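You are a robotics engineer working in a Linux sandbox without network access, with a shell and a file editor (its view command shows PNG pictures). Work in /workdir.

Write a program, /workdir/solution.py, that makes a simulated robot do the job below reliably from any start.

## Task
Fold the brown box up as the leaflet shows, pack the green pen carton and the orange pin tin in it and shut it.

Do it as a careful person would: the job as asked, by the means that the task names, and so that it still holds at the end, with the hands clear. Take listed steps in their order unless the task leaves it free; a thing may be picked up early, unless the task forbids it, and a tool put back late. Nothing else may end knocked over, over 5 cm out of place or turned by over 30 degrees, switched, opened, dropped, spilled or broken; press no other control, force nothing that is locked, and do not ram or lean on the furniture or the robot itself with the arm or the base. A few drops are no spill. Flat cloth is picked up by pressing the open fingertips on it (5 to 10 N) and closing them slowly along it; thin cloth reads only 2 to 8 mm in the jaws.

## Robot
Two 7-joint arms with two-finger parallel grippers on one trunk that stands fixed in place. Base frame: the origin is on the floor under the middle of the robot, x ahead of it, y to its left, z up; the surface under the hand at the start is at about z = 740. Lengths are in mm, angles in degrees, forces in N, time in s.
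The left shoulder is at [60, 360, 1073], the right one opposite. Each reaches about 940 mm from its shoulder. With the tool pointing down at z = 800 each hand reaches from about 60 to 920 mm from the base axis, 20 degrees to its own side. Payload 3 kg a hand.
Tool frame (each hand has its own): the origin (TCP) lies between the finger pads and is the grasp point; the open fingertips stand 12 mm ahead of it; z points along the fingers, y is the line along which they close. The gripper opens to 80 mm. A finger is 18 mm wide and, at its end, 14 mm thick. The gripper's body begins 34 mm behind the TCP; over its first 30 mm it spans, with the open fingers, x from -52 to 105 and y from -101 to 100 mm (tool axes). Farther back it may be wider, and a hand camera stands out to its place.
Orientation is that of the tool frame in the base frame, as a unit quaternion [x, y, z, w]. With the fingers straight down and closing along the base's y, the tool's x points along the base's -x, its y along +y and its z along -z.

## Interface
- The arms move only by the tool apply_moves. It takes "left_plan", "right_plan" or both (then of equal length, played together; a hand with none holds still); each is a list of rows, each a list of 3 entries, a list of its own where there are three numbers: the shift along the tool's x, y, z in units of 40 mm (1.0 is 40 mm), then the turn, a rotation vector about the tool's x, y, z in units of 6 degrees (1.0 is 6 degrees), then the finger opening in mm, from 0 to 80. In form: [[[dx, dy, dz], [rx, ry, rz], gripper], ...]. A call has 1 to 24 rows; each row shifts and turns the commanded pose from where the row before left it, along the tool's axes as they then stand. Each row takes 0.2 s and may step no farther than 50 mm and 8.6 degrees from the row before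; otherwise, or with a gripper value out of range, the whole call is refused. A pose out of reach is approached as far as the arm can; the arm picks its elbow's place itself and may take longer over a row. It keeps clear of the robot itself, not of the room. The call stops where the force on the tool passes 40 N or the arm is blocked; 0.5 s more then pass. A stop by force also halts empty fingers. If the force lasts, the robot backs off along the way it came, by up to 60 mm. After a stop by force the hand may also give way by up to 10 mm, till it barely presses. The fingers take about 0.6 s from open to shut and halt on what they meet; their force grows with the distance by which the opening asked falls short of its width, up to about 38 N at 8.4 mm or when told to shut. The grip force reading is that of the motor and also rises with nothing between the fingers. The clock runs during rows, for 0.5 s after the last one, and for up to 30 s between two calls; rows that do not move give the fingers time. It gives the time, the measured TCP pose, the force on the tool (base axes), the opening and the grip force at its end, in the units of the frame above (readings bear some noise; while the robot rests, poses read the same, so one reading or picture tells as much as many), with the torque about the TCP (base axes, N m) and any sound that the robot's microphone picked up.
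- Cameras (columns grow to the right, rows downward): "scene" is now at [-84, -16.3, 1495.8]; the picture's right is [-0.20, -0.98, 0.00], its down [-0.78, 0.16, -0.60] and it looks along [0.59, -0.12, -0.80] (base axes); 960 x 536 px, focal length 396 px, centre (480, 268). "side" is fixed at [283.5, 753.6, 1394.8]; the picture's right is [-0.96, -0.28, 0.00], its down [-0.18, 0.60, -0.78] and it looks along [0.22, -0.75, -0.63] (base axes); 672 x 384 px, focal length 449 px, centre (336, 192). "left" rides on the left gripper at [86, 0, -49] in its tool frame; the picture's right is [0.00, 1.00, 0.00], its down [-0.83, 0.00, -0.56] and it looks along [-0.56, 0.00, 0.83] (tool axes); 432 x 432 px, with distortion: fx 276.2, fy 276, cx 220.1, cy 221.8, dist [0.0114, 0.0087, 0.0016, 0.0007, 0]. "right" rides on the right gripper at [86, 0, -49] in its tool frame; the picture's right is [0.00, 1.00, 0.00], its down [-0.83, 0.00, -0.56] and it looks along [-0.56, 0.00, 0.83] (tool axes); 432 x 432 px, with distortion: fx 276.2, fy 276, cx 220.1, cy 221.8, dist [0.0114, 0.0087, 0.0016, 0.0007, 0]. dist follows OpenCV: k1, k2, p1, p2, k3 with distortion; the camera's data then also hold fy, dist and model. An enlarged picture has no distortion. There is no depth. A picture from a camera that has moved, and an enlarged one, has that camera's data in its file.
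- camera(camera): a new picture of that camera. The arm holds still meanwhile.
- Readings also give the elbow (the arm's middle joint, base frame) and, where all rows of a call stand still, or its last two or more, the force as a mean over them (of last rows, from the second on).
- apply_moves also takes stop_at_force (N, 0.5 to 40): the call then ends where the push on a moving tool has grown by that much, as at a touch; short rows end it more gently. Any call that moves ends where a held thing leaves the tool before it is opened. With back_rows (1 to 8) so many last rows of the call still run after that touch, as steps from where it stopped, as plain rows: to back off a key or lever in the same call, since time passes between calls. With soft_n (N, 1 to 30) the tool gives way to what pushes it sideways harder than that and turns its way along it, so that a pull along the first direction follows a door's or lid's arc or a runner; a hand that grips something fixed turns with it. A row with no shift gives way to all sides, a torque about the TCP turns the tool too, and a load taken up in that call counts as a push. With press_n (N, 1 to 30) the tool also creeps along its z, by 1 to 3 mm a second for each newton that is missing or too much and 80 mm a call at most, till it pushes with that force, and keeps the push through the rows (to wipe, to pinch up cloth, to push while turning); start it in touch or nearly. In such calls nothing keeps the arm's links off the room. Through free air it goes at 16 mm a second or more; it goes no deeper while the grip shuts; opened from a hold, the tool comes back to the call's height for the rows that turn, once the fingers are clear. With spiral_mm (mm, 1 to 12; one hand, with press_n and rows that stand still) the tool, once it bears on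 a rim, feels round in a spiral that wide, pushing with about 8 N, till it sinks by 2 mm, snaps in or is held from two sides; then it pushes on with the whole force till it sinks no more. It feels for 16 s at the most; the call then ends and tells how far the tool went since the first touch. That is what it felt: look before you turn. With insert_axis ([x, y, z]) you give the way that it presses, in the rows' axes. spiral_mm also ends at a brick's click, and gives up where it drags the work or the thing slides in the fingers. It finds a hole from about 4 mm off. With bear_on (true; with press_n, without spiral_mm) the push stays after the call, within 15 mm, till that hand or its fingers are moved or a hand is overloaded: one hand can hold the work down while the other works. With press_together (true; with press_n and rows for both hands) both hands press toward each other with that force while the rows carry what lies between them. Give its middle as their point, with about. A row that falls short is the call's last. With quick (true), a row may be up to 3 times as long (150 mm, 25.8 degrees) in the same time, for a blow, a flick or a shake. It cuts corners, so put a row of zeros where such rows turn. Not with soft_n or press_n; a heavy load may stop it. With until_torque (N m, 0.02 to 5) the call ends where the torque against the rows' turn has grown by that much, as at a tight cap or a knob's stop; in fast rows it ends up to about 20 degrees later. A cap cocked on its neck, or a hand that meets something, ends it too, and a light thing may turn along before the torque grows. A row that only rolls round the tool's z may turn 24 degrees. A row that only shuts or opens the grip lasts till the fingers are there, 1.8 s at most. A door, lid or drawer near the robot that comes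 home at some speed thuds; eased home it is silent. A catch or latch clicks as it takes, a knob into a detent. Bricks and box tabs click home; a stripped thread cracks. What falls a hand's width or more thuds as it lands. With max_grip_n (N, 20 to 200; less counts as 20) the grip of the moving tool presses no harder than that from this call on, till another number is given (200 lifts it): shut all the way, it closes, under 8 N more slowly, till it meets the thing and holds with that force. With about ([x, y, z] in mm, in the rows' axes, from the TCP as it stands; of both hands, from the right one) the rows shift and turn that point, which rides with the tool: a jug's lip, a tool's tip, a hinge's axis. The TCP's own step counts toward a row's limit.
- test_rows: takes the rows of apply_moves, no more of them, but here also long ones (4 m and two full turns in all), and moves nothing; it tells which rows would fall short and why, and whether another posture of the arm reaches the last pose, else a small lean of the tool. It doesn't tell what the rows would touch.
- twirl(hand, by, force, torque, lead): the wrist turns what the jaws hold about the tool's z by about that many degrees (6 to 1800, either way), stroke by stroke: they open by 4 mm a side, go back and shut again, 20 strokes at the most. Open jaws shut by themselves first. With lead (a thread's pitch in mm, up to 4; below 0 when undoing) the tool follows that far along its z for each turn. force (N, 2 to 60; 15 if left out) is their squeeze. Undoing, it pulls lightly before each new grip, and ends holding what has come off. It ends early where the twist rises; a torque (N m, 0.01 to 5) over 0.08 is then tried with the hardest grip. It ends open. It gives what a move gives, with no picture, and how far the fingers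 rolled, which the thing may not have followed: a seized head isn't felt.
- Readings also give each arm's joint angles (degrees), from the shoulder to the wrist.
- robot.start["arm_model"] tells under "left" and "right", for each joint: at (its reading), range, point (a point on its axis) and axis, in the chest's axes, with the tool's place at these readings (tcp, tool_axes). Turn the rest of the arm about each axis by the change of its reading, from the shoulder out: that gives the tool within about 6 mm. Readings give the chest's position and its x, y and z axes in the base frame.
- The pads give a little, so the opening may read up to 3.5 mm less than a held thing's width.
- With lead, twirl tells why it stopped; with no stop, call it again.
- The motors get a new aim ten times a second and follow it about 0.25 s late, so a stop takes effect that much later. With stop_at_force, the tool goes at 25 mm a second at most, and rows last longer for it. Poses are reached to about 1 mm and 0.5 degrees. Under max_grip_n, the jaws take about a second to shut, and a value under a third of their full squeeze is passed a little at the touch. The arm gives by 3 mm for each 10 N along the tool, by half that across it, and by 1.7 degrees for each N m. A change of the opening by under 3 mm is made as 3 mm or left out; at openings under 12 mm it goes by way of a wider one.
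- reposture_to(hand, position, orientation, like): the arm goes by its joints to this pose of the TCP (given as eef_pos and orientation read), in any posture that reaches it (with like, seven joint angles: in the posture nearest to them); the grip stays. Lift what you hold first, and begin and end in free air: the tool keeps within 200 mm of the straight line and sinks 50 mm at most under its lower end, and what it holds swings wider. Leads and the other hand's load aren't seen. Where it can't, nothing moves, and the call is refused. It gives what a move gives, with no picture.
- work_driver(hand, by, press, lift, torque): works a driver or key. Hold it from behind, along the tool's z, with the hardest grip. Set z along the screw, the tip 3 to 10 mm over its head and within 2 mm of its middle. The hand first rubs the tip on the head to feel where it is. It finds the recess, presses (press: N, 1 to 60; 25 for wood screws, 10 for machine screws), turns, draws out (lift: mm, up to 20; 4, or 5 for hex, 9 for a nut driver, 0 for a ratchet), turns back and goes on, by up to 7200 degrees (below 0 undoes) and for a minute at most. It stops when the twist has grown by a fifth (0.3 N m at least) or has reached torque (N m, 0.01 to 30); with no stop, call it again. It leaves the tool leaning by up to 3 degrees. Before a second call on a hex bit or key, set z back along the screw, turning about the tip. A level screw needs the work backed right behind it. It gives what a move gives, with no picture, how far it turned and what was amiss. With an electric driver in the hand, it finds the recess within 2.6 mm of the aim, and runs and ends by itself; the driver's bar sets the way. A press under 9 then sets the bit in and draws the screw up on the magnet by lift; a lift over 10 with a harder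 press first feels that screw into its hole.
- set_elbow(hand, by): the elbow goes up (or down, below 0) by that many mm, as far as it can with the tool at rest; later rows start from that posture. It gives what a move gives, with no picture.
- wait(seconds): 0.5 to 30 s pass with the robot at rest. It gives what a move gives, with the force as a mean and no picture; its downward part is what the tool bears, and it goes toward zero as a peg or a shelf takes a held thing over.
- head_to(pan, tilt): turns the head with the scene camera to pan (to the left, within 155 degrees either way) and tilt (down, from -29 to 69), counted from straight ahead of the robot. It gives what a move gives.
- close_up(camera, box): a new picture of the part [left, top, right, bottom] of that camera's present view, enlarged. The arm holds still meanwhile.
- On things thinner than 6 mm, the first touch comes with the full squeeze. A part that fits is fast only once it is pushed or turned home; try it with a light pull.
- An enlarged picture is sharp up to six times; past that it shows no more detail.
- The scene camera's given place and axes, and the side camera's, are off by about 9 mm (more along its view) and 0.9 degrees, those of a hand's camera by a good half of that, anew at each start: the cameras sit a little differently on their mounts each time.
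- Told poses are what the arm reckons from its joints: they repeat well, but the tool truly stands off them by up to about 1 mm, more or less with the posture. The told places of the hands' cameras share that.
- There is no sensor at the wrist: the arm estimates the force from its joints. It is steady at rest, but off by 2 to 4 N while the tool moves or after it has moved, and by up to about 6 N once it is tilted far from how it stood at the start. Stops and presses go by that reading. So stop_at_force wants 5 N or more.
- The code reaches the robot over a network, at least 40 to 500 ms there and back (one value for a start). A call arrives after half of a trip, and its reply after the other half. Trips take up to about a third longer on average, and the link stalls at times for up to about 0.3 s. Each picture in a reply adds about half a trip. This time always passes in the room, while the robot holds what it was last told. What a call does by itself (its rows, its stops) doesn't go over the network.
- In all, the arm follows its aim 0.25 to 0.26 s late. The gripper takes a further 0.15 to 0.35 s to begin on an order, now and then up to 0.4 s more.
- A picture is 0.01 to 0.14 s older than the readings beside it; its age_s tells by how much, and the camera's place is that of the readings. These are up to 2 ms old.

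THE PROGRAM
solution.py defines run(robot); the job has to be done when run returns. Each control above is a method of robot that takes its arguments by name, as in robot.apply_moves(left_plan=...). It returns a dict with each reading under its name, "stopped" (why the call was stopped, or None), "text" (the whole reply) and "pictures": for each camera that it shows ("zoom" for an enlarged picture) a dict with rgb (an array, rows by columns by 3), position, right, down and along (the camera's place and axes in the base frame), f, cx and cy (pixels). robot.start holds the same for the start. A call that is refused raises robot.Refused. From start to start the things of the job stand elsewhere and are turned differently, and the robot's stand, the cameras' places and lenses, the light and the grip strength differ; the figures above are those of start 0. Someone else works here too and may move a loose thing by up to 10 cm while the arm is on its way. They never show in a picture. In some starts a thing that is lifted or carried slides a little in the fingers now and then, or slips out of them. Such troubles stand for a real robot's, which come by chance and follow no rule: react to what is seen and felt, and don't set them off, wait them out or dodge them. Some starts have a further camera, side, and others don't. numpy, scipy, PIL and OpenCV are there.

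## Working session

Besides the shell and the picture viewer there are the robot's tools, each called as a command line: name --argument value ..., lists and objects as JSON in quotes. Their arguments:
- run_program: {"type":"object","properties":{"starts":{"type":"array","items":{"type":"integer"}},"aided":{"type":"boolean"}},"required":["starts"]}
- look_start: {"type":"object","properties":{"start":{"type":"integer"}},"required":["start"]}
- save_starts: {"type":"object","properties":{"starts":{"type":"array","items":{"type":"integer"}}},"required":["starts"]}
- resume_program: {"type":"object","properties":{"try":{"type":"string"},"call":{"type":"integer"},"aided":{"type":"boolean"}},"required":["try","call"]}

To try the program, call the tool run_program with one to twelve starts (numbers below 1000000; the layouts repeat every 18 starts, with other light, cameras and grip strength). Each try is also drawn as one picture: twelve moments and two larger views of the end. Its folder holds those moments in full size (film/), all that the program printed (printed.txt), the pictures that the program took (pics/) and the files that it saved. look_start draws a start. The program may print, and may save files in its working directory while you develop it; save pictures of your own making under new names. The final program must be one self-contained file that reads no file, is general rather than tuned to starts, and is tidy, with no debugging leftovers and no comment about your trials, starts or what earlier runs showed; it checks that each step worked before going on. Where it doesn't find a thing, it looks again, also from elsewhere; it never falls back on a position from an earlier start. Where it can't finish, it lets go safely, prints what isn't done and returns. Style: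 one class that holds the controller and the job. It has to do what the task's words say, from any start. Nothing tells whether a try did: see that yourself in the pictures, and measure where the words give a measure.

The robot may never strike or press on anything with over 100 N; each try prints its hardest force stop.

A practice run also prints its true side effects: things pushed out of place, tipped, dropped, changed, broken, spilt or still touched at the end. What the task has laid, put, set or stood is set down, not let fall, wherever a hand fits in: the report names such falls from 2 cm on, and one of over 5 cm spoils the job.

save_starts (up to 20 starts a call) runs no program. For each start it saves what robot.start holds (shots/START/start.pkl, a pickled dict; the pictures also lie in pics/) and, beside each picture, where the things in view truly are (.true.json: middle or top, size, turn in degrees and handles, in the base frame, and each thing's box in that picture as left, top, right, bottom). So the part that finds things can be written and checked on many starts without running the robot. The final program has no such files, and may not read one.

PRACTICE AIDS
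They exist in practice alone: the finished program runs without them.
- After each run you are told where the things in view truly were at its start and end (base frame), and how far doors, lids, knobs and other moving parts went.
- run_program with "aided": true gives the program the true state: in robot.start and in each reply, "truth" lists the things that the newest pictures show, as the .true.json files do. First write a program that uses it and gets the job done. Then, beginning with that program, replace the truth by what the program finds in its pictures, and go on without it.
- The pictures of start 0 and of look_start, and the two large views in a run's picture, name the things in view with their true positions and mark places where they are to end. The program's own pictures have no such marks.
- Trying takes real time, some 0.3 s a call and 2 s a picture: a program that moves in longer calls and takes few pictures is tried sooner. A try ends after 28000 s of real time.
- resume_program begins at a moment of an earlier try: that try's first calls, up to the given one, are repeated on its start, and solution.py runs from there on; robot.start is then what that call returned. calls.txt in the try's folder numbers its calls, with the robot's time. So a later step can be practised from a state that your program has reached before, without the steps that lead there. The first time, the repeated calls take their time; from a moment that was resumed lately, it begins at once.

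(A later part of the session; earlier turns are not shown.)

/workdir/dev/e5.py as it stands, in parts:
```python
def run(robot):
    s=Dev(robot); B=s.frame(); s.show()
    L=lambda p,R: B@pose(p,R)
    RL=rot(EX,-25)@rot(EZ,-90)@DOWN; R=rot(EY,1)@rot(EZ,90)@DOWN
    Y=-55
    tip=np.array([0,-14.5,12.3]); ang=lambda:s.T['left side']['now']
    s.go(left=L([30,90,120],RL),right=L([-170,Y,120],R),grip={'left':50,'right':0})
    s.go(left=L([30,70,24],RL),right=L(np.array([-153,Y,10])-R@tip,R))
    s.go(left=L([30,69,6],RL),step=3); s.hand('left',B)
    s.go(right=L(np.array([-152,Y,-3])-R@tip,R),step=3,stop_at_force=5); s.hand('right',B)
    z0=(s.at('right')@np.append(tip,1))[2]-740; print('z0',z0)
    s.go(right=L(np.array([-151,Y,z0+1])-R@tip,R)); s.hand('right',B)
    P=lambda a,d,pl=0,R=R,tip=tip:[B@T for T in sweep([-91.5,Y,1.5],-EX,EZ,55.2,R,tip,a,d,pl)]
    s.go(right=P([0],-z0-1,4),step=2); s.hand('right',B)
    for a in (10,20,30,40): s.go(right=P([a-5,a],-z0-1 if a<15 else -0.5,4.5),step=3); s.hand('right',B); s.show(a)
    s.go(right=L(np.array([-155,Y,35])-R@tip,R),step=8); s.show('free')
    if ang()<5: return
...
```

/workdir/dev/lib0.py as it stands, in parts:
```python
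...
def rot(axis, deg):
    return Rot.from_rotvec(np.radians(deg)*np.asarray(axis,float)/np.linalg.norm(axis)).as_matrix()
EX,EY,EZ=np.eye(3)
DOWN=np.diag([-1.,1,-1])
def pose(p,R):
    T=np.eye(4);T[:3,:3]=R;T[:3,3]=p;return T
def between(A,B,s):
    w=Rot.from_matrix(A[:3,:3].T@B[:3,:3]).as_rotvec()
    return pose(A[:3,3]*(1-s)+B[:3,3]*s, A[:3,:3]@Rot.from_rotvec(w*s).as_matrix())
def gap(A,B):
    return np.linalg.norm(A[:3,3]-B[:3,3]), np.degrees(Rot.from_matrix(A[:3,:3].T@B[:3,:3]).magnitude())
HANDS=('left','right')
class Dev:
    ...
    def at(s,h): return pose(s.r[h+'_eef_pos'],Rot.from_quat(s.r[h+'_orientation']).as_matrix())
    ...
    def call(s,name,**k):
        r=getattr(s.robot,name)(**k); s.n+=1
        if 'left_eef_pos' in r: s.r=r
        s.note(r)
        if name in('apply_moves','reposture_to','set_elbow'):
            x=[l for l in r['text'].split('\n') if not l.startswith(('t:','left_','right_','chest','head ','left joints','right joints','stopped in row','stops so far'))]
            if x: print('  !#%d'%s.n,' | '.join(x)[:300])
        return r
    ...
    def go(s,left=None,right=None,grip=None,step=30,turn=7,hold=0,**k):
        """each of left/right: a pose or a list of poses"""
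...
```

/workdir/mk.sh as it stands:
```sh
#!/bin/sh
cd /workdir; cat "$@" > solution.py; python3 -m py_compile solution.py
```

run_program --starts '[0]' --aided true

```text
start 0: the program ran to its end; ended at 19 s after 11 calls; force stops 0; side effects: sbox is still touched; picture: runs/013_start0/film.png
truly, at the start (base frame, mm): brown box middle [574.0, 65.0, 741.0], turned -14.0 degrees; green pen carton middle [402.0, -190.0, 749.0], turned 144.0 degrees; brown box inside top [575.0, 67.0, 743.0], turned -14.0 degrees; orange pin tin middle [562.0, -185.0, 749.0], turned 175.0 degrees; brown box left back ear middle [485.0, 198.0, 741.0], turned to 0.0 degrees (shut 90.0, open 0.0); brown box back wall middle [601.0, 171.0, 741.0], turned to -0.0 degrees (shut 90.0, open 0.0); brown box left side middle [459.0, 94.0, 741.0], turned to 0.0 degrees (shut 90.0, open 0.0); brown box left lid wing middle [522.0, 302.0, 741.0], turned to 0.0 degrees (shut 90.0, open 0.0); brown box lid middle [626.0, 272.0, 741.0], turned to 0.0 degrees (shut 90.0, open 0.0); brown box right back ear middle [716.0, 140.0, 741.0], turned to 0.0 degrees (shut 90.0, open 0.0); brown box inner wall middle [533.0, -100.0, 741.0], turned to -0.0 degrees (shut 90.0, open 0.0); brown box left front ear middle [433.0, -10.0, 741.0], turned to -0.0 degrees (shut 90.0, open 0.0); brown box front wall middle [548.0, -41.0, 741.0], turned to -0.0 degrees (shut 90.0, open 0.0); brown box right side middle [690.0, 36.0, 741.0], turned to 0.0 degrees (shut 90.0, open 0.0); brown box wall top middle [540.0, -71.0, 741.0], turned to -0.0 degrees (shut 90.0, open 0.0); brown box right lid wing middle [732.0, 249.0, 741.0], turned to 0.0 degrees (shut 90.0, open 0.0)
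truly, at the end (base frame, mm): brown box middle [582.0, 63.0, 741.0], turned -12.0 degrees; green pen carton middle [402.0, -190.0, 749.0], turned 144.0 degrees; brown box inside top [583.0, 65.0, 743.0], turned -12.0 degrees; orange pin tin middle [562.0, -185.0, 749.0], turned 175.0 degrees; brown box back wall middle [604.0, 170.0, 742.0], turned to 0.0 degrees (shut 90.0, open 0.0); brown box left side middle [466.0, 87.0, 742.0], turned to 0.3 degrees (shut 90.0, open 0.0); brown box left front ear middle [444.0, -18.0, 742.0], turned to 0.0 degrees (shut 90.0, open 0.0); brown box right back ear middle [721.0, 145.0, 742.0], turned to 0.6 degrees (shut 90.0, open 0.0); brown box right side middle [699.0, 39.0, 742.0], turned to 0.2 degrees (shut 90.0, open 0.0); brown box lid middle [625.0, 272.0, 742.0], turned to -0.1 degrees (shut 90.0, open 0.0); brown box left back ear middle [487.0, 192.0, 742.0], turned to 0.5 degrees (shut 90.0, open 0.0); brown box right lid wing middle [732.0, 254.0, 742.0], turned to 0.3 degrees (shut 90.0, open 0.0); brown box front wall middle [560.0, -44.0, 742.0], turned to 0.0 degrees (shut 90.0, open 0.0); brown box right front ear middle [677.0, -66.0, 742.0], turned to -0.0 degrees (shut 90.0, open 0.0); brown box left lid wing middle [520.0, 297.0, 742.0], turned to 0.0 degrees (shut 90.0, open 0.0); brown box wall top middle [554.0, -74.0, 742.0], turned to 0.0 degrees (shut 90.0, open 0.0)
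truly, parts that move: brown box left back ear turns from 90 (shut) to 0 (open) degrees: 0 at the start, 0 to 5.9 on the way, 0.5 at the end; brown box back wall turns from 90 (shut) to 0 (open) degrees: -0 at the start, -0 to 7.9 on the way, 0 at the end; brown box left side turns from 90 (shut) to 0 (open) degrees: 0 at the start, 0 to 8.8 on the way, 0.3 at the end; brown box left lid wing turns from 90 (shut) to 0 (open) degrees: 0 at the start, 0 to 0 on the way, 0 at the end; brown box lid turns from 90 (shut) to 0 (open) degrees: 0 at the start, -0.1 to 0 on the way, -0.1 at the end; brown box right back ear turns from 90 (shut) to 0 (open) degrees: 0 at the start, 0 to 7.6 on the way, 0.6 at the end; brown box inner wall turns from 90 (shut) to 0 (open) degrees: -0 at the start, -0 to -0 on the way, -0 at the end; brown box left front ear turns from 90 (shut) to 0 (open) degrees: -0 at the start, -0 to -0 on the way, 0 at the end
#0 t=0.0  box [574.0, 65.0, 741.0] -14.0 0 {}
     left at [30.8 69.7 17.1] cmd [30. 69.  6.] ang 0.1 F [-6.9 -0.4 26.9] open 49.8 0.1 
     right at [-168.   -55.5   13.4] cmd [-168.   -55.5   13.4] ang 0.0 F [-1.4 -1.1  1.8] open 0.0 29.2 stopped in row 5 (right hand): the force on the tool changed
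z0 0.7949969555205598
     right at [-164.9  -54.3   13.4] cmd [-165.3  -55.    14.3] ang 0.4 F [-1.1 -0.4 -0.1] open 0.0 29.2 
     right at [-157.1  -55.    13.8] cmd [-157.   -55.    14.3] ang 0.4 F [-3.  -0.5  0.3] open 0.0 29.6 
     right at [-155.8  -54.7   22.4] cmd [-155.9  -55.    23.2] ang 0.5 F [-2.4 -0.7 -0.8] open 0.0 29.9 
#7 t=13.4 10 box [577.0, 65.0, 745.0] -14.0 2 {'left back ear': 1.9, 'back wall': 2.2, 'left side': 3.4, 'right back ear': 2.1}
     right at [-154.3  -55.3   28.5] cmd [-153.9  -55.    30.5] ang 0.4 F [-4.4 -1.9 -0.7] open 0.0 29.7 
#8 t=14.9 20 box [578.0, 64.0, 747.0] -13.0 4 {'left back ear': 2.8, 'back wall': 3.6, 'left side': 5.1, 'right back ear': 3.4}
     right at [-151.4  -55.6   37.4] cmd [-150.4  -55.    38.6] ang 0.4 F [-4.2 -2.1 -1.5] open 0.0 29.3 
#9 t=16.4 30 box [580.0, 64.0, 750.0] -13.0 6 {'left back ear': 4.6, 'back wall': 6.0, 'left side': 7.5, 'right back ear': 5.7}
     right at [-146.1  -56.7   44.3] cmd [-145.6  -55.    46. ] ang 0.3 F [-3.9 -2.2 -1. ] open 0.0 29.1 
#10 t=17.9 40 box [583.0, 64.0, 753.0] -11.0 8 {'left back ear': 5.9, 'back wall': 7.9, 'left side': 8.8, 'right back ear': 7.6}
#11 t=19.2 free box [582.0, 63.0, 741.0] -12.0 0 {'right back ear': 0.6}
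```

```bash
cd /workdir; cat > dev/e7.py <<'E'
def run(robot):
    s=Dev(robot); rng=np.random.default_rng(1); log=[]
    def rec(tag): log.append((tag,{k:v for k,v in s.r.items() if k not in('pictures','truth','arm_model')},dict(s.cmd)))
    rec('start')
    for k in range(26):
        c=np.array([rng.uniform(380,520),rng.uniform(30,200),rng.uniform(880,900)])
        dx=rng.choice([-140,-70,0,70,140]); tl,tr=rng.uniform(-5,25,2); yl=-90+rng.choice([0,0,0,30,60,90]); yr=90-rng.choice([0,0,0,30,60,90])
        RL=rot(EX,-tl)@rot(EY,rng.uniform(-12,12))@rot(EZ,yl)@DOWN; RR=rot(EX,tr)@rot(EY,rng.uniform(-12,12))@rot(EZ,yr)@DOWN
        pl=c+[-dx/2,30,0]; pr=c+[dx/2,0,0]
        s.go(left=pose(pl+[0,30,0],RL),right=pose(pr+[0,-230,0],RR),grip={'left':0,'right':0},step=45,turn=8.5); rec('apart')
        if k<3:
            d=np.linalg.inv(s.cmd['right'])@pose(pr+[0,120,0],RR)
            t=robot.test_rows(right_plan=[[(d[:3,3]/400).tolist(),[0,0,0],0]]*10); print(t['text'],[x for x in t])
        s.go(right=pose(pr+[0,150,0],RR),step=16); rec('limit')
        if k<3: print(s.r['text'][-400:])
        s.go(right=pose(pr+[0,-230,0],RR),step=45)
    pickle.dump(log,open('guard.pkl','wb'))
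E
./mk.sh dev/lib0.py dev/e7.py
```

```text
(no output)
```

run_program --starts '[3]'

```text
start 3: the program ran to its end; ended at 255 s after 81 calls; force stops 5, the hardest at 51 N; side effects: none; picture: runs/014_start3/film.png
truly, at the start (base frame, mm): brown box middle [418.0, 165.0, 742.0], turned 2.0 degrees; green pen carton middle [498.0, -8.0, 752.0], turned -163.0 degrees; brown box inside top [418.0, 167.0, 743.0], turned 2.0 degrees; orange pin tin middle [511.0, -100.0, 749.0], turned 87.0 degrees; brown box right lid wing middle [519.0, 385.0, 741.0], turned to 0.0 degrees (shut 90.0, open 0.0); brown box lid middle [411.0, 378.0, 741.0], turned to 0.0 degrees (shut 90.0, open 0.0); brown box right back ear middle [533.0, 277.0, 741.0], turned to 0.0 degrees (shut 90.0, open 0.0); brown box lid flap middle [407.0, 477.0, 741.0], turned to 0.0 degrees (shut 90.0, open 0.0); brown box back wall middle [414.0, 274.0, 741.0], turned to 0.0 degrees (shut 90.0, open 0.0); brown box left lid wing middle [302.0, 378.0, 741.0], turned to 0.0 degrees (shut 90.0, open 0.0); brown box right side middle [537.0, 169.0, 742.0], turned to 0.0 degrees (shut 90.0, open 0.0); brown box right front ear middle [541.0, 62.0, 741.0], turned to -0.0 degrees (shut 90.0, open 0.0); brown box left back ear middle [295.0, 268.0, 741.0], turned to 0.0 degrees (shut 90.0, open 0.0); brown box inner wall middle [424.0, -5.0, 741.0], turned to 0.0 degrees (shut 90.0, open 0.0); brown box wall top middle [423.0, 25.0, 741.0], turned to -0.0 degrees (shut 90.0, open 0.0); box leaflet middle [850.0, 298.0, 873.0], turned -77.0 degrees
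truly, at the end (base frame, mm): brown box middle [418.0, 165.0, 742.0], turned 2.0 degrees; green pen carton middle [498.0, -8.0, 752.0], turned -163.0 degrees; brown box inside top [418.0, 167.0, 743.0], turned 2.0 degrees; orange pin tin middle [511.0, -100.0, 749.0], turned 87.0 degrees; brown box right back ear middle [533.0, 277.0, 741.0], turned to 0.0 degrees (shut 90.0, open 0.0); brown box right side middle [537.0, 169.0, 742.0], turned to 0.0 degrees (shut 90.0, open 0.0); brown box right lid wing middle [519.0, 385.0, 741.0], turned to 0.0 degrees (shut 90.0, open 0.0); brown box back wall middle [414.0, 274.0, 741.0], turned to 0.0 degrees (shut 90.0, open 0.0); brown box right front ear middle [541.0, 62.0, 741.0], turned to -0.0 degrees (shut 90.0, open 0.0); brown box inner wall middle [424.0, -5.0, 741.0], turned to 0.0 degrees (shut 90.0, open 0.0); brown box lid middle [411.0, 378.0, 741.0], turned to 0.0 degrees (shut 90.0, open 0.0); brown box wall top middle [423.0, 25.0, 741.0], turned to -0.0 degrees (shut 90.0, open 0.0); brown box front wall middle [422.0, 56.0, 741.0], turned to -0.0 degrees (shut 90.0, open 0.0); box leaflet middle [850.0, 298.0, 873.0], turned -77.0 degrees; brown box left back ear middle [295.0, 268.0, 741.0], turned to 0.0 degrees (shut 90.0, open 0.0); brown box lid flap middle [407.0, 477.0, 741.0], turned to 0.0 degrees (shut 90.0, open 0.0)
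truly, parts that move: brown box right lid wing turns from 90 (shut) to 0 (open) degrees: 0 at the start, 0 to 0 on the way, 0 at the end; brown box lid turns from 90 (shut) to 0 (open) degrees: 0 at the start, 0 to 0 on the way, 0 at the end; brown box right back ear turns from 90 (shut) to 0 (open) degrees: 0 at the start, 0 to 0 on the way, 0 at the end; brown box lid flap turns from 90 (shut) to 0 (open) degrees: 0 at the start, 0 to 0 on the way, 0 at the end; brown box back wall turns from 90 (shut) to 0 (open) degrees: 0 at the start, 0 to 0 on the way, 0 at the end; brown box left lid wing turns from 90 (shut) to 0 (open) degrees: 0 at the start, 0 to 0 on the way, 0 at the end; brown box right side turns from 90 (shut) to 0 (open) degrees: 0 at the start, 0 to 0 on the way, 0 at the end; brown box right front ear turns from 90 (shut) to 0 (open) degrees: -0 at the start, -0 to -0 on the way, -0 at the end
commanded pose is now the measured one
right hand would fall short: row 10 (row 10: the arm would meet the other arm; short by 20.0 mm and 0.0 degrees; no clear posture reaches the last pose from here; it does with the tool turned by [0.0, 14.0, 5.0] degrees about the base axes) ['stopped', 'text', 'right hand would fall short', 'pictures']
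ut the tool's z of: [140.0, -210.0]
chest position: [-0.3, 0.1, 1073.1]
chest axes: [[1.0, 0.0, 0.0003], [0.0, 1.0, -0.0001], [-0.0003, 0.0001, 1.0]]
head pan, tilt: [-2.2, 56.1]
stops so far: 2, the hardest at 51 N
stopped in row 21 (left hand): the force on the tool passed its limit at 51 N (the readings are from after the stop) (hand on the other arm); the commanded pose is now the measured one
right hand would fall short: row 9, 10 (row 9: the arm would meet the other arm; short by 26.0 mm and 0.0 degrees; no clear posture reaches the last pose from here; it does with the tool turned by [0.0, -15.0, -2.0] degrees about the base axes) ['stopped', 'text', 'right hand would fall short', 'pictures']
  !#8 right hand out of reach, approached as far as the arm can: row 19 (row 19: the arm would meet the other arm; short by 12.0 mm and 0.0 degrees)
.0, -340.0, 1259.0]
right hand out of reach, approached as far as the arm can: row 19 (row 19: the arm would meet the other arm; short by 12.0 mm and 0.0 degrees)
right joints allow a turn about the tool's z of: [160.0, -210.0]
chest position: [0.0, -0.1, 1073.1]
chest axes: [[1.0, 0.0001, 0.0], [-0.0001, 1.0, 0.0], [0.0, 0.0, 1.0]]
head pan, tilt: [-2.2, 56.1]
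stops so far: 2, the hardest at 51 N
  !#14 right hand out of reach, approached as far as the arm can: row 24 (row 24: the arm would meet the other arm; short by 16.0 mm and 0.0 degrees)
  !#32 right hand out of reach, approached as far as the arm can: row 20 (row 20: the arm would meet the other arm; short by 8.0 mm and 0.0 degrees)
  !#38 right hand out of reach, approached as far as the arm can: row 22 (row 22: the arm would meet the other arm; short by 16.0 mm and 0.0 degrees)
  !#47 right hand out of reach, approached as far as the arm can: row 22 (row 22: the arm would meet the other arm; short by 5.0 mm and 0.0 degrees)
  !#50 right hand out of reach, approached as far as the arm can: row 20 (row 20: the arm would meet the other arm; short by 10.0 mm and 0.0 degrees)
  !#71 right hand out of reach, approached as far as the arm can: row 19 (row 19: the arm would meet the other arm; short by 16.0 mm and 0.0 degrees)
```

```bash
cd /workdir; cat > dev/kin.py <<'E'
exec(open('/workdir/dev/lib0.py').read())
DH=[(0,0,333),(0,-90,0),(0,90,316),(82.5,90,0),(-82.5,-90,384),(0,90,0),(88,90,0)]
LIM=np.array([[-164,164],[-99,99],[-164,164],[6,174],[-164,164],[-33,179],[-209,119.]])
SG=np.array([1,1,1,-1,1,-1,1.]); OF=np.array([0,0,0,0,0,180,45.])
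MIR=np.diag([1,-1,1,1.])
TOOL=pose([0,0,207],rot(EZ,135))
def links(h,j):
    T=pose([60,-360,740],np.eye(3)); out=[]
    for (a,al,d),q in zip(DH,np.radians(SG*j+OF)):
        ca,sa=np.cos(np.radians(al)),np.sin(np.radians(al)); c,s=np.cos(q),np.sin(q)
        T=T@np.array([[c,-s,0,a],[s*ca,c*ca,-sa,-sa*d],[s*sa,c*sa,ca,ca*d],[0,0,0,1]]); out.append(T)
    out.append(T@TOOL)
    if h=='left': out=[MIR@T for T in out]
    return out
def fk(h,j):
    T=links(h,j)[-1]
    return T@MIR if h=='left' else T
# capsules: link, a, b, radius
CAPS={'l4':(3,[0,0,0],[-82,110,0],62),'fore':(4,[0,0,-260],[0,10,-190],58),'br':(4,[0,45,-170],[0,80,-30],38),'disc':(4,[0,45,0],[0,80,0],50),
 'l6':(5,[0,0,-5],[0,0,15],46),'l6b':(5,[0,0,10],[80,10,0],44),'m7':(5,[88,-20,0],[88,45,0],44),'l7':(7,[0,0,-150],[0,0,-120],44),'pil':(7,[0,0,-128],[0,-60,-128],28),
 'h1':(7,[0,-80,-56],[0,80,-56],24),'h2':(7,[0,-72,-85],[0,72,-85],32),'blk':(7,[-38,0,-56],[-38,0,-85],18),'cam':(7,[93,0,-59],[93,0,-59.1],21),'stalk':(7,[90,0,-65],[30,0,-105],8),'fin':(7,[0,0,0],[0,0,-30],17)}
def caps(h,j):
    Ls=links(h,j); A=[];Bs=[];R=[]
    for l,a,b,r in CAPS.values():
        A.append(Ls[l][:3,:3]@a+Ls[l][:3,3]);Bs.append(Ls[l][:3,:3]@b+Ls[l][:3,3]);R.append(r)
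    return np.array(A),np.array(Bs),np.array(R)
def segdist(A,B,C,D):
    A,B=A[:,None],B[:,None];u=B-A;v=D-C;w=A-C
    a=(u*u).sum(-1);b=(u*v).sum(-1);c=(v*v).sum(-1);d=(u*w).sum(-1);e=(v*w).sum(-1)
    s=np.clip((b*e-c*d)/np.maximum(a*c-b*b,1e-9),0,1);t=np.clip((b*s+e)/c,0,1);s=np.clip((b*t-d)/a,0,1)
    return np.linalg.norm(w+u*s[...,None]-v*t[...,None],axis=-1)
def clear(jl,jr):
    A,B,R=caps('left',jl);C,D,S=caps('right',jr)
    M=segdist(A,B,C,D)-R[:,None]-S; i,k=np.unravel_index(M.argmin(),M.shape); N=list(CAPS)
    return M.min(),N[i],N[k]
def jac(h,j):
    Ls=links(h,j);p=Ls[-1][:3,3];sg=SG*(-1 if h=='left' else 1)
    Z=np.array([L[:3,2]*s for L,s in zip(Ls[:7],sg)]);O=np.array([L[:3,3] for L in Ls[:7]])
    return np.vstack([np.cross(Z,p-O).T/300,Z.T])
def ik(h,T,j,it=30):
    j=np.array(j,float)
    for _ in range(it):
        F=fk(h,j);e=np.r_[(T[:3,3]-F[:3,3])/300,Rot.from_matrix(T[:3,:3]@F[:3,:3].T).as_rotvec()]
        if np.abs(e).max()<3e-4: return j,True
        J=jac(h,j);d=J.T@np.linalg.solve(J@J.T+1e-4*np.eye(6),e);d*=min(1,.3/np.abs(d).max())
        j=np.clip(j+np.degrees(d),LIM[:,0],LIM[:,1])
    return j,False
E
cat > t_guard.py <<'E'
exec(open('/workdir/dev/kin.py').read())
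log=pickle.load(open('runs/014_start3/guard.pkl','rb'))
prev=None
for tag,r,cmd in log:
    jl,jr=(np.array(r[h+'_joint angles']) for h in HANDS)
    if tag=='start': print([ (fk(h,j)[:3,3]-r[h+'_eef_pos'], gap(fk(h,j),pose(r[h+'_eef_pos'],Rot.from_quat(r[h+'_orientation']).as_matrix()))[1]) for h,j in(('left',jl),('right',jr))])
    if tag=='limit':
        c=clear(jl,jr); t=r['text']
        # min-norm prediction of the right arm's joints
        j=prev
        for s_ in np.linspace(0,1,20): j,_=ik('right',between(fk('right',prev),fk('right',jr),s_),j)
        print('%6.1f %5s %5s'%c,'FORCE' if r['stopped'] else 'guard' if 'other arm' in t else '-',jl[:3],jr[:3],'minnorm',j[:3])
    prev=jr
E
python3 t_guard.py
```

```text
[(array([-0.2,  0.1,  0.2]), np.float64(0.08775621883368617)), (array([-0.5,  0.3, -0.6]), np.float64(0.10473013540947154))]
   0.2   blk    h1 FORCE [ 12.1 -13.7   6.2] [14.3 70.4 63.4] minnorm [38.3 51.  19.2]
  -9.0    h2    h2 FORCE [-12.5 -34.   49.5] [ 2.1 60.3 63.7] minnorm [ 1.9 60.6 64.1]
   0.5    h1    h2 guard [-35.7  21.5  55.6] [-12.6  49.   70.3] minnorm [-12.6  49.   70.3]
  16.2   blk    h1 - [-80.9  32.1  91.6] [-6.2 59.1 63.5] minnorm [-6.3 59.2 63.6]
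  -6.0    h2    h2 guard [-92.8  21.7  94.1] [16.2 65.4 59.7] minnorm [17.  64.2 57.8]
  -4.8   blk    h1 - [-104.8   30.9  105.8] [ 0.3 60.2 64.3] minnorm [ 0.5 59.8 63.9]
   1.9    h1    h1 - [-39.1  27.1  60.8] [-10.8  38.5  57.6] minnorm [-10.2  37.9  57. ]
  -3.0    h1    h2 - [-96.5  13.9 132.7] [-24.9  55.9  70.6] minnorm [-24.8  55.6  70.4]
   8.6    h2   blk - [-72.   35.2  67. ] [12.8 55.9 57. ] minnorm [12.7 56.  57.2]
   2.7    h1    h1 FORCE [-80.3  21.   82.2] [-3.3 51.1 58.7] minnorm [-3.4 51.2 58.8]
   6.5  disc    m7 guard [-87.8  20.4  89.7] [-77.3 -34.8 144.9] minnorm [-80.4 -33.6 148. ]
   9.4  disc    m7 - [-68.6  30.9  77. ] [-61.9 -44.7 119.4] minnorm [-62.3 -44.2 120. ]
  -7.4    h2    h2 guard [-68.3  26.7  72.6] [-81.  -46.6 126.3] minnorm [-80.3 -47.4 125.2]
  23.2   blk    h2 - [-102.4   32.6  113.2] [ 3.4 38.1 50.7] minnorm [ 2.9 38.5 51.3]
  -3.9    h2    h2 FORCE [-113.    18.8  120.3] [ 7.4 34.6 43.3] minnorm [ 7.5 34.5 43.1]
 -14.8   cam    h1 guard [-69.9  19.7  82.9] [17.2 32.8 40.9] minnorm [18.7 32.1 39.6]
  -6.9    h2   blk guard [-81.5  14.4  81.7] [19.8 40.8 40.9] minnorm [20.2 40.6 40.5]
  -4.8    h1    h1 - [-66.6  35.7  75.6] [-94.2 -28.2 143.3] minnorm [-99.2 -26.6 148.5]
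   5.9   blk    h2 - [-68.3  24.1  85.4] [-3.2 50.5 56. ] minnorm [-3.3 50.7 56.2]
  38.5   blk   cam - [-115.    20.   119.2] [16.1 54.3 42.9] minnorm [15.6 54.7 43.7]
  17.6   blk    h1 - [-78.7  26.7  90. ] [-2.1 52.  56.3] minnorm [-2.5 52.5 56.9]
  35.0    h2   blk - [-78.9  22.3  82.3] [ 4.9 40.8 55.2] minnorm [ 5.4 40.3 54.7]
   1.5    h1    h1 FORCE [-98.2  26.8  91.5] [-86.2 -24.3 143.3] minnorm [-90.7 -23.  147.9]
   6.1   blk    h2 guard [-89.9  31.7  97.3] [-97.7 -36.5 145.2] minnorm [-97.1 -36.8 144.5]
  26.8    h1   blk - [-73.9  48.7  74.8] [-95.3 -44.4 142. ] minnorm [-95.8 -44.1 142.6]
  11.0  disc    m7 - [-57.1  32.   68. ] [-87.3 -33.7 142.2] minnorm [-94.5 -31.  150.1]
```

```bash
cd /workdir; cat >> dev/kin.py <<'E'
def ik3(h,T,j3,j0=None):
    p=T[:3,3]; az=np.degrees(np.arctan2((p[1]+360) if h=='right' else (360-p[1]),p[0]-60))
    x=T[:3,0]; yaw=np.degrees(np.arctan2(-x[1],-x[0]))*(1 if h=='right' else -1); yaw=(yaw+70)%360-70
    j=np.array([az,30,0,130,0,25,az-yaw]) if j0 is None else np.array(j0,float)
    j,ok=ik(h,T,j)
    for _ in range(60):
        e=j3-j[2]
        if abs(e)<.5: break
        n=np.linalg.svd(jac(h,j))[2][-1]; n*=np.sign(n[2]*e)
        j,ok=ik(h,T,np.clip(j+n*min(6,abs(e)/max(abs(n[2]),.2)),LIM[:,0],LIM[:,1]))
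    return j,ok
E
cat > t_post.py <<'E'
exec(open('/workdir/dev/kin.py').read())
for c in([400,120],[480,120],[570,60],[450,260]):
  for name,pl,pr,tl,tr in(('near',[-30,25,16],[-162,-50,13],15,0),('far',[30,25,16],[162,-50,13],15,0)):
    out=[]
    for j3 in(0,20,40,60):
        B=pose(c+[740],np.eye(3))
        jl,a=ik3('left',B@pose(pl,rot(EX,-tl)@rot(EZ,-90)@DOWN),j3);jr,b=ik3('right',B@pose(pr,rot(EX,tr)@rot(EZ,90)@DOWN),j3)
        out.append('%d:%4.0f %s/%s%s'%(j3,*clear(jl,jr),'' if a and b else ' X'))
        if j3==40: q=(np.round(jl),np.round(jr))
    print(c,name,out,*q)
E
python3 t_post.py
```

```text
[400, 120] near ['0:  31 h1/blk', '20:  31 h1/blk', '40: -26 disc/m7', '60:  -6 disc/l6b'] [ -8.  28.  40. 159.  27.  -9. -90.] [ 19.  37.  40. 136. -61.  27.  20.]
[400, 120] far ['0:  29 m7/disc', '20:  31 h1/blk', '40:  31 h1/blk', '60:  31 h1/blk'] [ -5.  28.  31. 151.  17.  -1. -85.] [  5.  58.  40.  95. -49.  46. -22.]
[480, 120] near ['0:   1 disc/m7', '20: -11 disc/m7', '40:  31 h1/blk', '60:  31 h1/blk'] [-29.  39.  40. 142. -63.  10. -24.] [ 12.  41.  40. 130. -58.  30.   9.]
[480, 120] far ['0: -37 disc/br', '20:  15 disc/disc', '40:  31 h1/blk', '60:  31 h1/blk'] [-28.  42.  40. 134. -48.  14. -38.] [  8.  66.  40.  77. -47.  54. -32.]
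[570, 60] near ['0: -23 disc/m7', '20: -17 disc/m7', '40:  31 h1/blk', '60:  31 h1/blk'] [-19.  46.  40. 125. -45.  18. -37.] [  0.  41.  40. 128. -57.  30.  -4.]
[570, 60] far ['0: -13 disc/br', '20:  24 m7/disc', '40:  31 h1/blk', '60:  31 h1/blk'] [-18.  51.  40. 114. -40.  25. -44.] [  7.  75.  40.  58. -45.  61. -45.]
[450, 260] near ['0:   7 l6/m7', '20:   7 l6/m7', '40: -14 disc/m7', '60: -14 disc/m7'] [ -30.   25.   37.  158.   23.    1. -109.] [ 29.  52.  40. 107. -51.  41.   9.]
[450, 260] far ['0: -60 disc/disc', '20: -33 disc/disc', '40:  31 h1/blk', '60:  31 h1/blk'] [-46.  36.  40. 146. -42.  11. -60.] [ 31.  83.  40.  38. -43.  68. -34.]
```

```bash
cd /workdir; cat > dev/lib1.py <<'E'
def elbows(s,poses,j3=40):
    for h,T in poses.items():
        j,ok=ik3(h,T,j3)
        s.call('reposture_to',hand=h,position=T[:3,3].tolist(),orientation=Rot.from_matrix(T[:3,:3]).as_quat().tolist(),like=j.tolist())
        s.cmd[h]=T; print(h,np.round(j),s.r[h+'_joint angles'],gap(T,s.at(h))[0])
E
sed -i '1d' dev/kin.py; sed -i "s#^exec(open('/workdir/dev/kin.py').read())#exec(open('/workdir/dev/lib0.py').read()+open('/workdir/dev/kin.py').read())#" t_guard.py t_post.py
python3 - <<'E'
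t=open('/workdir/dev/e5.py').read()
t=t.replace("rot(EX,-25)","rot(EX,-15)").replace("Y=-55","Y=-50")
t=t.replace("    s.go(left=L([30,90,120],RL),right=L([-170,Y,120],R),grip={'left':50,'right':0})","    elbows(s,dict(left=L([0,110,200],RL),right=L([-170,Y-70,200],R)))\n    s.go(left=L([0,35,100],RL),right=L([-170,Y,100],R),grip={'left':30,'right':0})")
t=t.replace("[30,70,24]","[0,31,24]").replace("[30,69,6]","[0,30,8]")
open('/workdir/dev/e5.py','w').write(t)
E
./mk.sh dev/lib0.py dev/kin.py dev/lib1.py dev/e5.py
```

```text
(no output)
```

run_program --starts '[0]' --aided true

```text
start 0: the program ran to its end; ended at 23 s after 13 calls; force stops 0; side effects: sbox is still touched; picture: runs/015_start0/film.png
truly, at the start (base frame, mm): brown box middle [574.0, 65.0, 741.0], turned -14.0 degrees; green pen carton middle [402.0, -190.0, 749.0], turned 144.0 degrees; brown box inside top [575.0, 67.0, 743.0], turned -14.0 degrees; orange pin tin middle [562.0, -185.0, 749.0], turned 175.0 degrees; brown box left back ear middle [485.0, 198.0, 741.0], turned to 0.0 degrees (shut 90.0, open 0.0); brown box back wall middle [601.0, 171.0, 741.0], turned to -0.0 degrees (shut 90.0, open 0.0); brown box left side middle [459.0, 94.0, 741.0], turned to 0.0 degrees (shut 90.0, open 0.0); brown box left lid wing middle [522.0, 302.0, 741.0], turned to 0.0 degrees (shut 90.0, open 0.0); brown box lid middle [626.0, 272.0, 741.0], turned to 0.0 degrees (shut 90.0, open 0.0); brown box right back ear middle [716.0, 140.0, 741.0], turned to 0.0 degrees (shut 90.0, open 0.0); brown box inner wall middle [533.0, -100.0, 741.0], turned to -0.0 degrees (shut 90.0, open 0.0); brown box left front ear middle [433.0, -10.0, 741.0], turned to -0.0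 degrees (shut 90.0, open 0.0); brown box front wall middle [548.0, -41.0, 741.0], turned to -0.0 degrees (shut 90.0, open 0.0); brown box right side middle [690.0, 36.0, 741.0], turned to 0.0 degrees (shut 90.0, open 0.0); brown box wall top middle [540.0, -71.0, 741.0], turned to -0.0 degrees (shut 90.0, open 0.0); brown box right lid wing middle [732.0, 249.0, 741.0], turned to 0.0 degrees (shut 90.0, open 0.0)
truly, at the end (base frame, mm): brown box middle [575.0, 65.0, 741.0], turned -14.0 degrees; green pen carton middle [402.0, -190.0, 749.0], turned 144.0 degrees; brown box inside top [575.0, 67.0, 743.0], turned -14.0 degrees; orange pin tin middle [562.0, -185.0, 749.0], turned 175.0 degrees; brown box back wall middle [601.0, 171.0, 741.0], turned to 0.0 degrees (shut 90.0, open 0.0); brown box left side middle [459.0, 94.0, 742.0], turned to 0.0 degrees (shut 90.0, open 0.0); brown box left front ear middle [433.0, -10.0, 742.0], turned to -0.0 degrees (shut 90.0, open 0.0); brown box right side middle [690.0, 36.0, 742.0], turned to 0.1 degrees (shut 90.0, open 0.0); brown box front wall middle [548.0, -41.0, 742.0], turned to 0.1 degrees (shut 90.0, open 0.0); brown box left back ear middle [485.0, 198.0, 742.0], turned to 0.0 degrees (shut 90.0, open 0.0); brown box right back ear middle [716.0, 140.0, 742.0], turned to 0.0 degrees (shut 90.0, open 0.0); brown box wall top middle [540.0, -71.0, 742.0], turned to 0.0 degrees (shut 90.0, open 0.0); brown box right front ear middle [664.0, -68.0, 742.0], turned to -0.0 degrees (shut 90.0, open 0.0); brown box lid middle [626.0, 272.0, 741.0], turned to -0.0 degrees (shut 90.0, open 0.0); brown box inner wall middle [533.0, -100.0, 742.0], turned to 0.0 degrees (shut 90.0, open 0.0); brown box left lid wing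 middle [522.0, 302.0, 741.0], turned to 0.0 degrees (shut 90.0, open 0.0)
truly, parts that move: brown box left back ear turns from 90 (shut) to 0 (open) degrees: 0 at the start, 0 to 0 on the way, 0 at the end; brown box back wall turns from 90 (shut) to 0 (open) degrees: -0 at the start, -0 to -0 on the way, 0 at the end; brown box left side turns from 90 (shut) to 0 (open) degrees: 0 at the start, 0 to 0 on the way, 0 at the end; brown box left lid wing turns from 90 (shut) to 0 (open) degrees: 0 at the start, 0 to 0 on the way, 0 at the end; brown box lid turns from 90 (shut) to 0 (open) degrees: 0 at the start, 0 to 0 on the way, -0 at the end; brown box right back ear turns from 90 (shut) to 0 (open) degrees: 0 at the start, 0 to 0 on the way, 0 at the end; brown box inner wall turns from 90 (shut) to 0 (open) degrees: -0 at the start, -0 to -0 on the way, 0 at the end; brown box left front ear turns from 90 (shut) to 0 (open) degrees: -0 at the start, -0 to -0 on the way, -0 at the end
#0 t=0.0  box [574.0, 65.0, 741.0] -14.0 0 {}
left [-23.  18.  40. 122.   5.  44. -92.] [-21.4, 17.4, 38.5, 122.1, 6.0, 43.8, -92.4] 0.4336282481358812
right [  7.  -1.  40. 141.   2.  40. -30.] [26.7, -0.7, 20.7, 140.8, 1.6, 40.5, -29.9] 0.36837553981496235
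     left at [ 0.1 29.9 16.3] cmd [-0. 30.  8.] ang 0.5 F [-7.3  0.  21.1] open 29.8 1.3 
     right at [-166.9  -49.5   13.2] cmd [-166.9  -49.5   13.2] ang 0.0 F [-1.  -1.3  1.7] open 0.0 29.2 stopped in row 5 (right hand): the force on the tool changed
z0 0.6077674696604163
     right at [-165.7  -50.3   14.6] cmd [-165.3  -50.    14.2] ang 0.1 F [-0.9 -0.1 -0.1] open 0.0 29.3 
     right at [-165.7  -50.3   14.5] cmd [-157.   -50.    14.2] ang 0.1 F [-0.8  0.1 -0.1] open 0.0 29.7 
     right at [-165.7  -50.3   14.5] cmd [-155.9  -50.    23. ] ang 0.1 F [-0.8  0.1  0. ] open 0.0 29.8 
#9 t=17.0 10 box [574.0, 65.0, 741.0] -14.0 0 {}
     right at [-165.7  -50.3   14.5] cmd [-153.9  -50.    30.5] ang 0.1 F [-0.8  0.   0. ] open 0.0 29.3 
#10 t=18.5 20 box [574.0, 65.0, 741.0] -14.0 0 {}
     right at [-165.7  -50.3   14.5] cmd [-150.4  -50.    38.6] ang 0.1 F [-0.8  0.   0. ] open 0.0 30.2 
#11 t=20.0 30 box [574.0, 65.0, 741.0] -14.0 0 {}
     right at [-165.7  -50.3   14.5] cmd [-145.6  -50.    46. ] ang 0.1 F [-0.8  0.1 -0.1] open 0.0 29.7 
#12 t=21.5 40 box [575.0, 65.0, 741.0] -14.0 0 {}
#13 t=22.9 free box [575.0, 65.0, 741.0] -14.0 0 {}
```

```bash
cd /workdir; cat >> dev/kin.py <<'E'
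def swivel(h,j):
    Ls=links('right',j); S,E,W=Ls[1][:3,3],Ls[3][:3,3],Ls[4][:3,3]
    d=(W-S)/np.linalg.norm(W-S); out=np.cross(d,EZ); out/=np.linalg.norm(out); up=np.cross(out,d)
    return np.degrees(np.arctan2((E-S)@out,(E-S)@up))
def iks(h,T,sw,j0=None):
    p=T[:3,3]; az=np.degrees(np.arctan2((p[1]+360) if h=='right' else (360-p[1]),p[0]-60))
    x=T[:3,0]; yaw=np.degrees(np.arctan2(-x[1],-x[0]))*(1 if h=='right' else -1); yaw=(yaw+70)%360-70
    j=np.array([az-30,45,40,120,-40,35,az-yaw+25]) if j0 is None else np.array(j0,float)
    for _ in range(60):
        F=fk(h,j);s0=swivel(h,j);e=np.r_[(T[:3,3]-F[:3,3])/300,Rot.from_matrix(T[:3,:3]@F[:3,:3].T).as_rotvec(),np.radians(sw-s0)*.3]
        if np.abs(e).max()<3e-4: return j,True
        g=np.array([swivel(h,j+d*.01)-s0 for d in np.eye(7)[:4]]+[0,0,0])*100*.3
        J=np.vstack([jac(h,j),g]);d=J.T@np.linalg.solve(J@J.T+1e-4*np.eye(7),e);d*=min(1,.25/np.abs(d).max())
        j=np.clip(j+np.degrees(d),LIM[:,0],LIM[:,1])
    return j,False
E
cat > t_post.py <<'E'
exec(open('/workdir/dev/lib0.py').read()+open('/workdir/dev/kin.py').read())
for c in([400,120],[480,120],[520,50],[570,60],[450,260],[520,200]):
  for name,pl,pr,tl,tr in(('near',[-30,25,16],[-162,-50,13],15,0),('far',[30,25,16],[162,-50,13],15,0)):
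    out=[]
    for sw in(0,20,35,50):
        B=pose(c+[740],np.eye(3))
        jl,a=iks('left',B@pose(pl,rot(EX,-tl)@rot(EZ,-90)@DOWN),sw);jr,b=iks('right',B@pose(pr,rot(EX,tr)@rot(EZ,90)@DOWN),sw)
        out.append('%d:%4.0f %s/%s%s'%(sw,*clear(jl,jr),'' if a and b else ' X'))
        if sw==35: q=(np.round(jl),np.round(jr))
    print(c,name,out,*q)
E
python3 t_post.py
```

```text
[400, 120] near ['0:  31 h1/blk', '20:  31 h1/blk', '35:  31 h1/blk', '50:  31 h1/blk'] [-41.  44.  49. 149. -94.  17.   2.] [  7.  46.  51. 135. -72.  36.  26.]
[400, 120] far ['0: -56 disc/br', '20:  31 h1/blk', '35:  31 h1/blk', '50:  31 h1/blk'] [-40.  46.  48. 143. -79.  18. -13.] [  4.  59.  41.  95. -51.  47. -21.]
[480, 120] near ['0:   1 disc/m7', '20:  31 h1/blk', '35:  31 h1/blk', '50:  31 h1/blk'] [-39.  46.  48. 140. -75.  18. -17.] [  3.  47.  49. 128. -67.  37.  14.]
[480, 120] far ['0: -37 disc/br', '20:  31 h1/blk', '35:  31 h1/blk', '50:  31 h1/blk'] [-36.  48.  47. 133. -62.  21. -30.] [  9.  66.  38.  77. -45.  53. -32.]
[520, 50] near ['0: -18 disc/m7', '20:  31 h1/blk', '35:  31 h1/blk', '50:  31 h1/blk'] [-26.  49.  46. 130. -64.  20. -19.] [-10.  46.  51. 134. -71.  36.   8.]
[520, 50] far ['0: -13 disc/br', '20:  31 h1/blk', '35:  31 h1/blk', '50:  31 h1/blk'] [-23.  52.  45. 121. -53.  23. -31.] [  1.  65.  39.  79. -45.  52. -38.]
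[570, 60] near ['0: -23 disc/m7', '20:  24 disc/m7', '35:  31 h1/blk', '50:  31 h1/blk'] [-25.  51.  45. 124. -55.  23. -30.] [ -8.  48.  49. 127. -67.  37.   1.]
[570, 60] far ['0: -13 disc/br', '20:  25 m7/disc', '35:  31 h1/blk', '50:  31 h1/blk'] [-21.  54.  43. 113. -46.  27. -41.] [  8.  73.  36.  59. -41.  60. -46.]
[450, 260] near ['0:   7 l6/m7', '20:  28 disc/m7', '35:  31 h1/blk', '50:  31 h1/blk'] [-65.  43.  50. 151. -77.  18. -35.] [ 26.  54.  44. 106. -55.  43.  11.]
[450, 260] far ['0: -60 disc/disc', '20:  31 h1/blk', '35:  31 h1/blk', '50:  31 h1/blk'] [-59.  45.  49. 143. -64.  20. -45.] [ 33.  82.  35.  38. -38.  67. -35.]
[520, 200] near ['0:   5 disc/m7', '20:   8 disc/m7', '35:  31 h1/blk', '50:  31 h1/blk'] [-49.  46.  48. 140. -65.  20. -37.] [ 15.  53.  45. 111. -58.  42.   5.]
[520, 200] far ['0:  20 disc/disc X', '20:  -7 h2/fin X', '35: -29 h2/fin X', '50: -41 h2/fin X'] [-44.  48.  47. 131. -53.  23. -46.] [  44.   99.  164.   13. -164.   88.  -54.]
```

```bash
cd /workdir; sed -i 's/j3=40/sw=35/; s/ik3(h,T,j3)/iks(h,T,sw)/' dev/lib1.py; ./mk.sh dev/lib0.py dev/kin.py dev/lib1.py dev/e5.py
```

```text
(no output)
```

run_program --starts '[0]' --aided true

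```text
start 0: the program ran to its end; ended at 23 s after 13 calls; force stops 0; side effects: sbox is still touched; picture: runs/016_start0/film.png
truly, at the start (base frame, mm): brown box middle [574.0, 65.0, 741.0], turned -14.0 degrees; green pen carton middle [402.0, -190.0, 749.0], turned 144.0 degrees; brown box inside top [575.0, 67.0, 743.0], turned -14.0 degrees; orange pin tin middle [562.0, -185.0, 749.0], turned 175.0 degrees; brown box left back ear middle [485.0, 198.0, 741.0], turned to 0.0 degrees (shut 90.0, open 0.0); brown box back wall middle [601.0, 171.0, 741.0], turned to -0.0 degrees (shut 90.0, open 0.0); brown box left side middle [459.0, 94.0, 741.0], turned to 0.0 degrees (shut 90.0, open 0.0); brown box left lid wing middle [522.0, 302.0, 741.0], turned to 0.0 degrees (shut 90.0, open 0.0); brown box lid middle [626.0, 272.0, 741.0], turned to 0.0 degrees (shut 90.0, open 0.0); brown box right back ear middle [716.0, 140.0, 741.0], turned to 0.0 degrees (shut 90.0, open 0.0); brown box inner wall middle [533.0, -100.0, 741.0], turned to -0.0 degrees (shut 90.0, open 0.0); brown box left front ear middle [433.0, -10.0, 741.0], turned to -0.0 degrees (shut 90.0, open 0.0); brown box front wall middle [548.0, -41.0, 741.0], turned to -0.0 degrees (shut 90.0, open 0.0); brown box right side middle [690.0, 36.0, 741.0], turned to 0.0 degrees (shut 90.0, open 0.0); brown box wall top middle [540.0, -71.0, 741.0], turned to -0.0 degrees (shut 90.0, open 0.0); brown box right lid wing middle [732.0, 249.0, 741.0], turned to 0.0 degrees (shut 90.0, open 0.0)
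truly, at the end (base frame, mm): brown box middle [577.0, 65.0, 741.0], turned -14.0 degrees; green pen carton middle [402.0, -190.0, 749.0], turned 144.0 degrees; brown box inside top [578.0, 66.0, 743.0], turned -14.0 degrees; orange pin tin middle [562.0, -185.0, 749.0], turned 175.0 degrees; brown box back wall middle [603.0, 171.0, 741.0], turned to 0.0 degrees (shut 90.0, open 0.0); brown box left side middle [462.0, 93.0, 742.0], turned to 1.3 degrees (shut 90.0, open 0.0); brown box left front ear middle [436.0, -12.0, 742.0], turned to 0.0 degrees (shut 90.0, open 0.0); brown box right side middle [693.0, 36.0, 742.0], turned to 0.0 degrees (shut 90.0, open 0.0); brown box front wall middle [552.0, -42.0, 741.0], turned to -0.0 degrees (shut 90.0, open 0.0); brown box left back ear middle [487.0, 197.0, 742.0], turned to 0.0 degrees (shut 90.0, open 0.0); brown box right back ear middle [718.0, 141.0, 742.0], turned to 0.0 degrees (shut 90.0, open 0.0); brown box wall top middle [544.0, -72.0, 742.0], turned to -0.0 degrees (shut 90.0, open 0.0); brown box right front ear middle [668.0, -68.0, 742.0], turned to -0.0 degrees (shut 90.0, open 0.0); brown box lid middle [628.0, 272.0, 741.0], turned to -0.0 degrees (shut 90.0, open 0.0); brown box inner wall middle [537.0, -101.0, 742.0], turned to -0.0 degrees (shut 90.0, open 0.0); brown box left lid wing middle [523.0, 301.0, 741.0], turned to 0.0 degrees (shut 90.0, open 0.0)
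truly, parts that move: brown box left back ear turns from 90 (shut) to 0 (open) degrees: 0 at the start, 0 to 0 on the way, 0 at the end; brown box back wall turns from 90 (shut) to 0 (open) degrees: -0 at the start, -0 to 0.1 on the way, 0 at the end; brown box left side turns from 90 (shut) to 0 (open) degrees: 0 at the start, 0 to 1.3 on the way, 1.3 at the end; brown box left lid wing turns from 90 (shut) to 0 (open) degrees: 0 at the start, 0 to 0 on the way, 0 at the end; brown box lid turns from 90 (shut) to 0 (open) degrees: 0 at the start, 0 to 0 on the way, -0 at the end; brown box right back ear turns from 90 (shut) to 0 (open) degrees: 0 at the start, 0 to 0 on the way, 0 at the end; brown box inner wall turns from 90 (shut) to 0 (open) degrees: -0 at the start, -0 to -0 on the way, -0 at the end; brown box left front ear turns from 90 (shut) to 0 (open) degrees: -0 at the start, -0 to -0 on the way, 0 at the end
#0 t=0.0  box [574.0, 65.0, 741.0] -14.0 0 {}
left [-51.  37.  71. 121. -27.  48. -70.] [-50.5, 36.4, 70.0, 121.1, -26.2, 47.5, -70.8] 0.3474280964733091
right [-43.  34.  91. 138. -44.  52.   3.] [-42.9, 34.2, 90.7, 137.9, -44.0, 52.6, 2.5] 0.5022100019456611
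     left at [-0.1 30.4 16.1] cmd [-0. 30.  8.] ang 0.2 F [-6.9  1.3 21.7] open 29.6 0.0 
     right at [-167.1  -50.2   12.9] cmd [-167.1  -50.2   12.9] ang 0.0 F [-1.5 -0.7  3.2] open 0.0 29.8 stopped in row 5 (right hand): the force on the tool changed
z0 0.4153740200571292
     right at [-165.2  -49.9   14. ] cmd [-165.3  -50.    14. ] ang 0.4 F [-1.4  0.6  0.6] open 0.0 29.0 
     right at [-156.6  -49.8   13.6] cmd [-157.  -50.   14.] ang 0.4 F [-2.2 -0.1  1.3] open 0.0 29.5 
     right at [-155.   -50.    21.8] cmd [-155.9  -50.    22.8] ang 0.3 F [-0.2 -0.6 -0.1] open 0.0 28.8 
#9 t=17.4 10 box [577.0, 65.0, 741.0] -14.0 0 {'left side': 1.3}
     right at [-153.3  -50.1   29.7] cmd [-153.9  -50.    30.5] ang 0.3 F [-0.1 -0.4  0.3] open 0.0 29.2 
#10 t=18.9 20 box [577.0, 65.0, 741.0] -14.0 0 {'left side': 1.3}
     right at [-149.9  -49.7   37.3] cmd [-150.4  -50.    38.6] ang 0.4 F [-0.4 -0.6  0.2] open 0.0 29.7 
#11 t=20.4 30 box [577.0, 65.0, 741.0] -14.0 0 {'left side': 1.3}
     right at [-145.2  -49.5   44.8] cmd [-145.6  -50.    46. ] ang 0.4 F [-0.3 -0.5  0.7] open 0.0 29.6 
#12 t=21.9 40 box [577.0, 65.0, 741.0] -14.0 0 {'left side': 1.3}
#13 t=23.2 free box [577.0, 65.0, 741.0] -14.0 0 {'left side': 1.3}
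```

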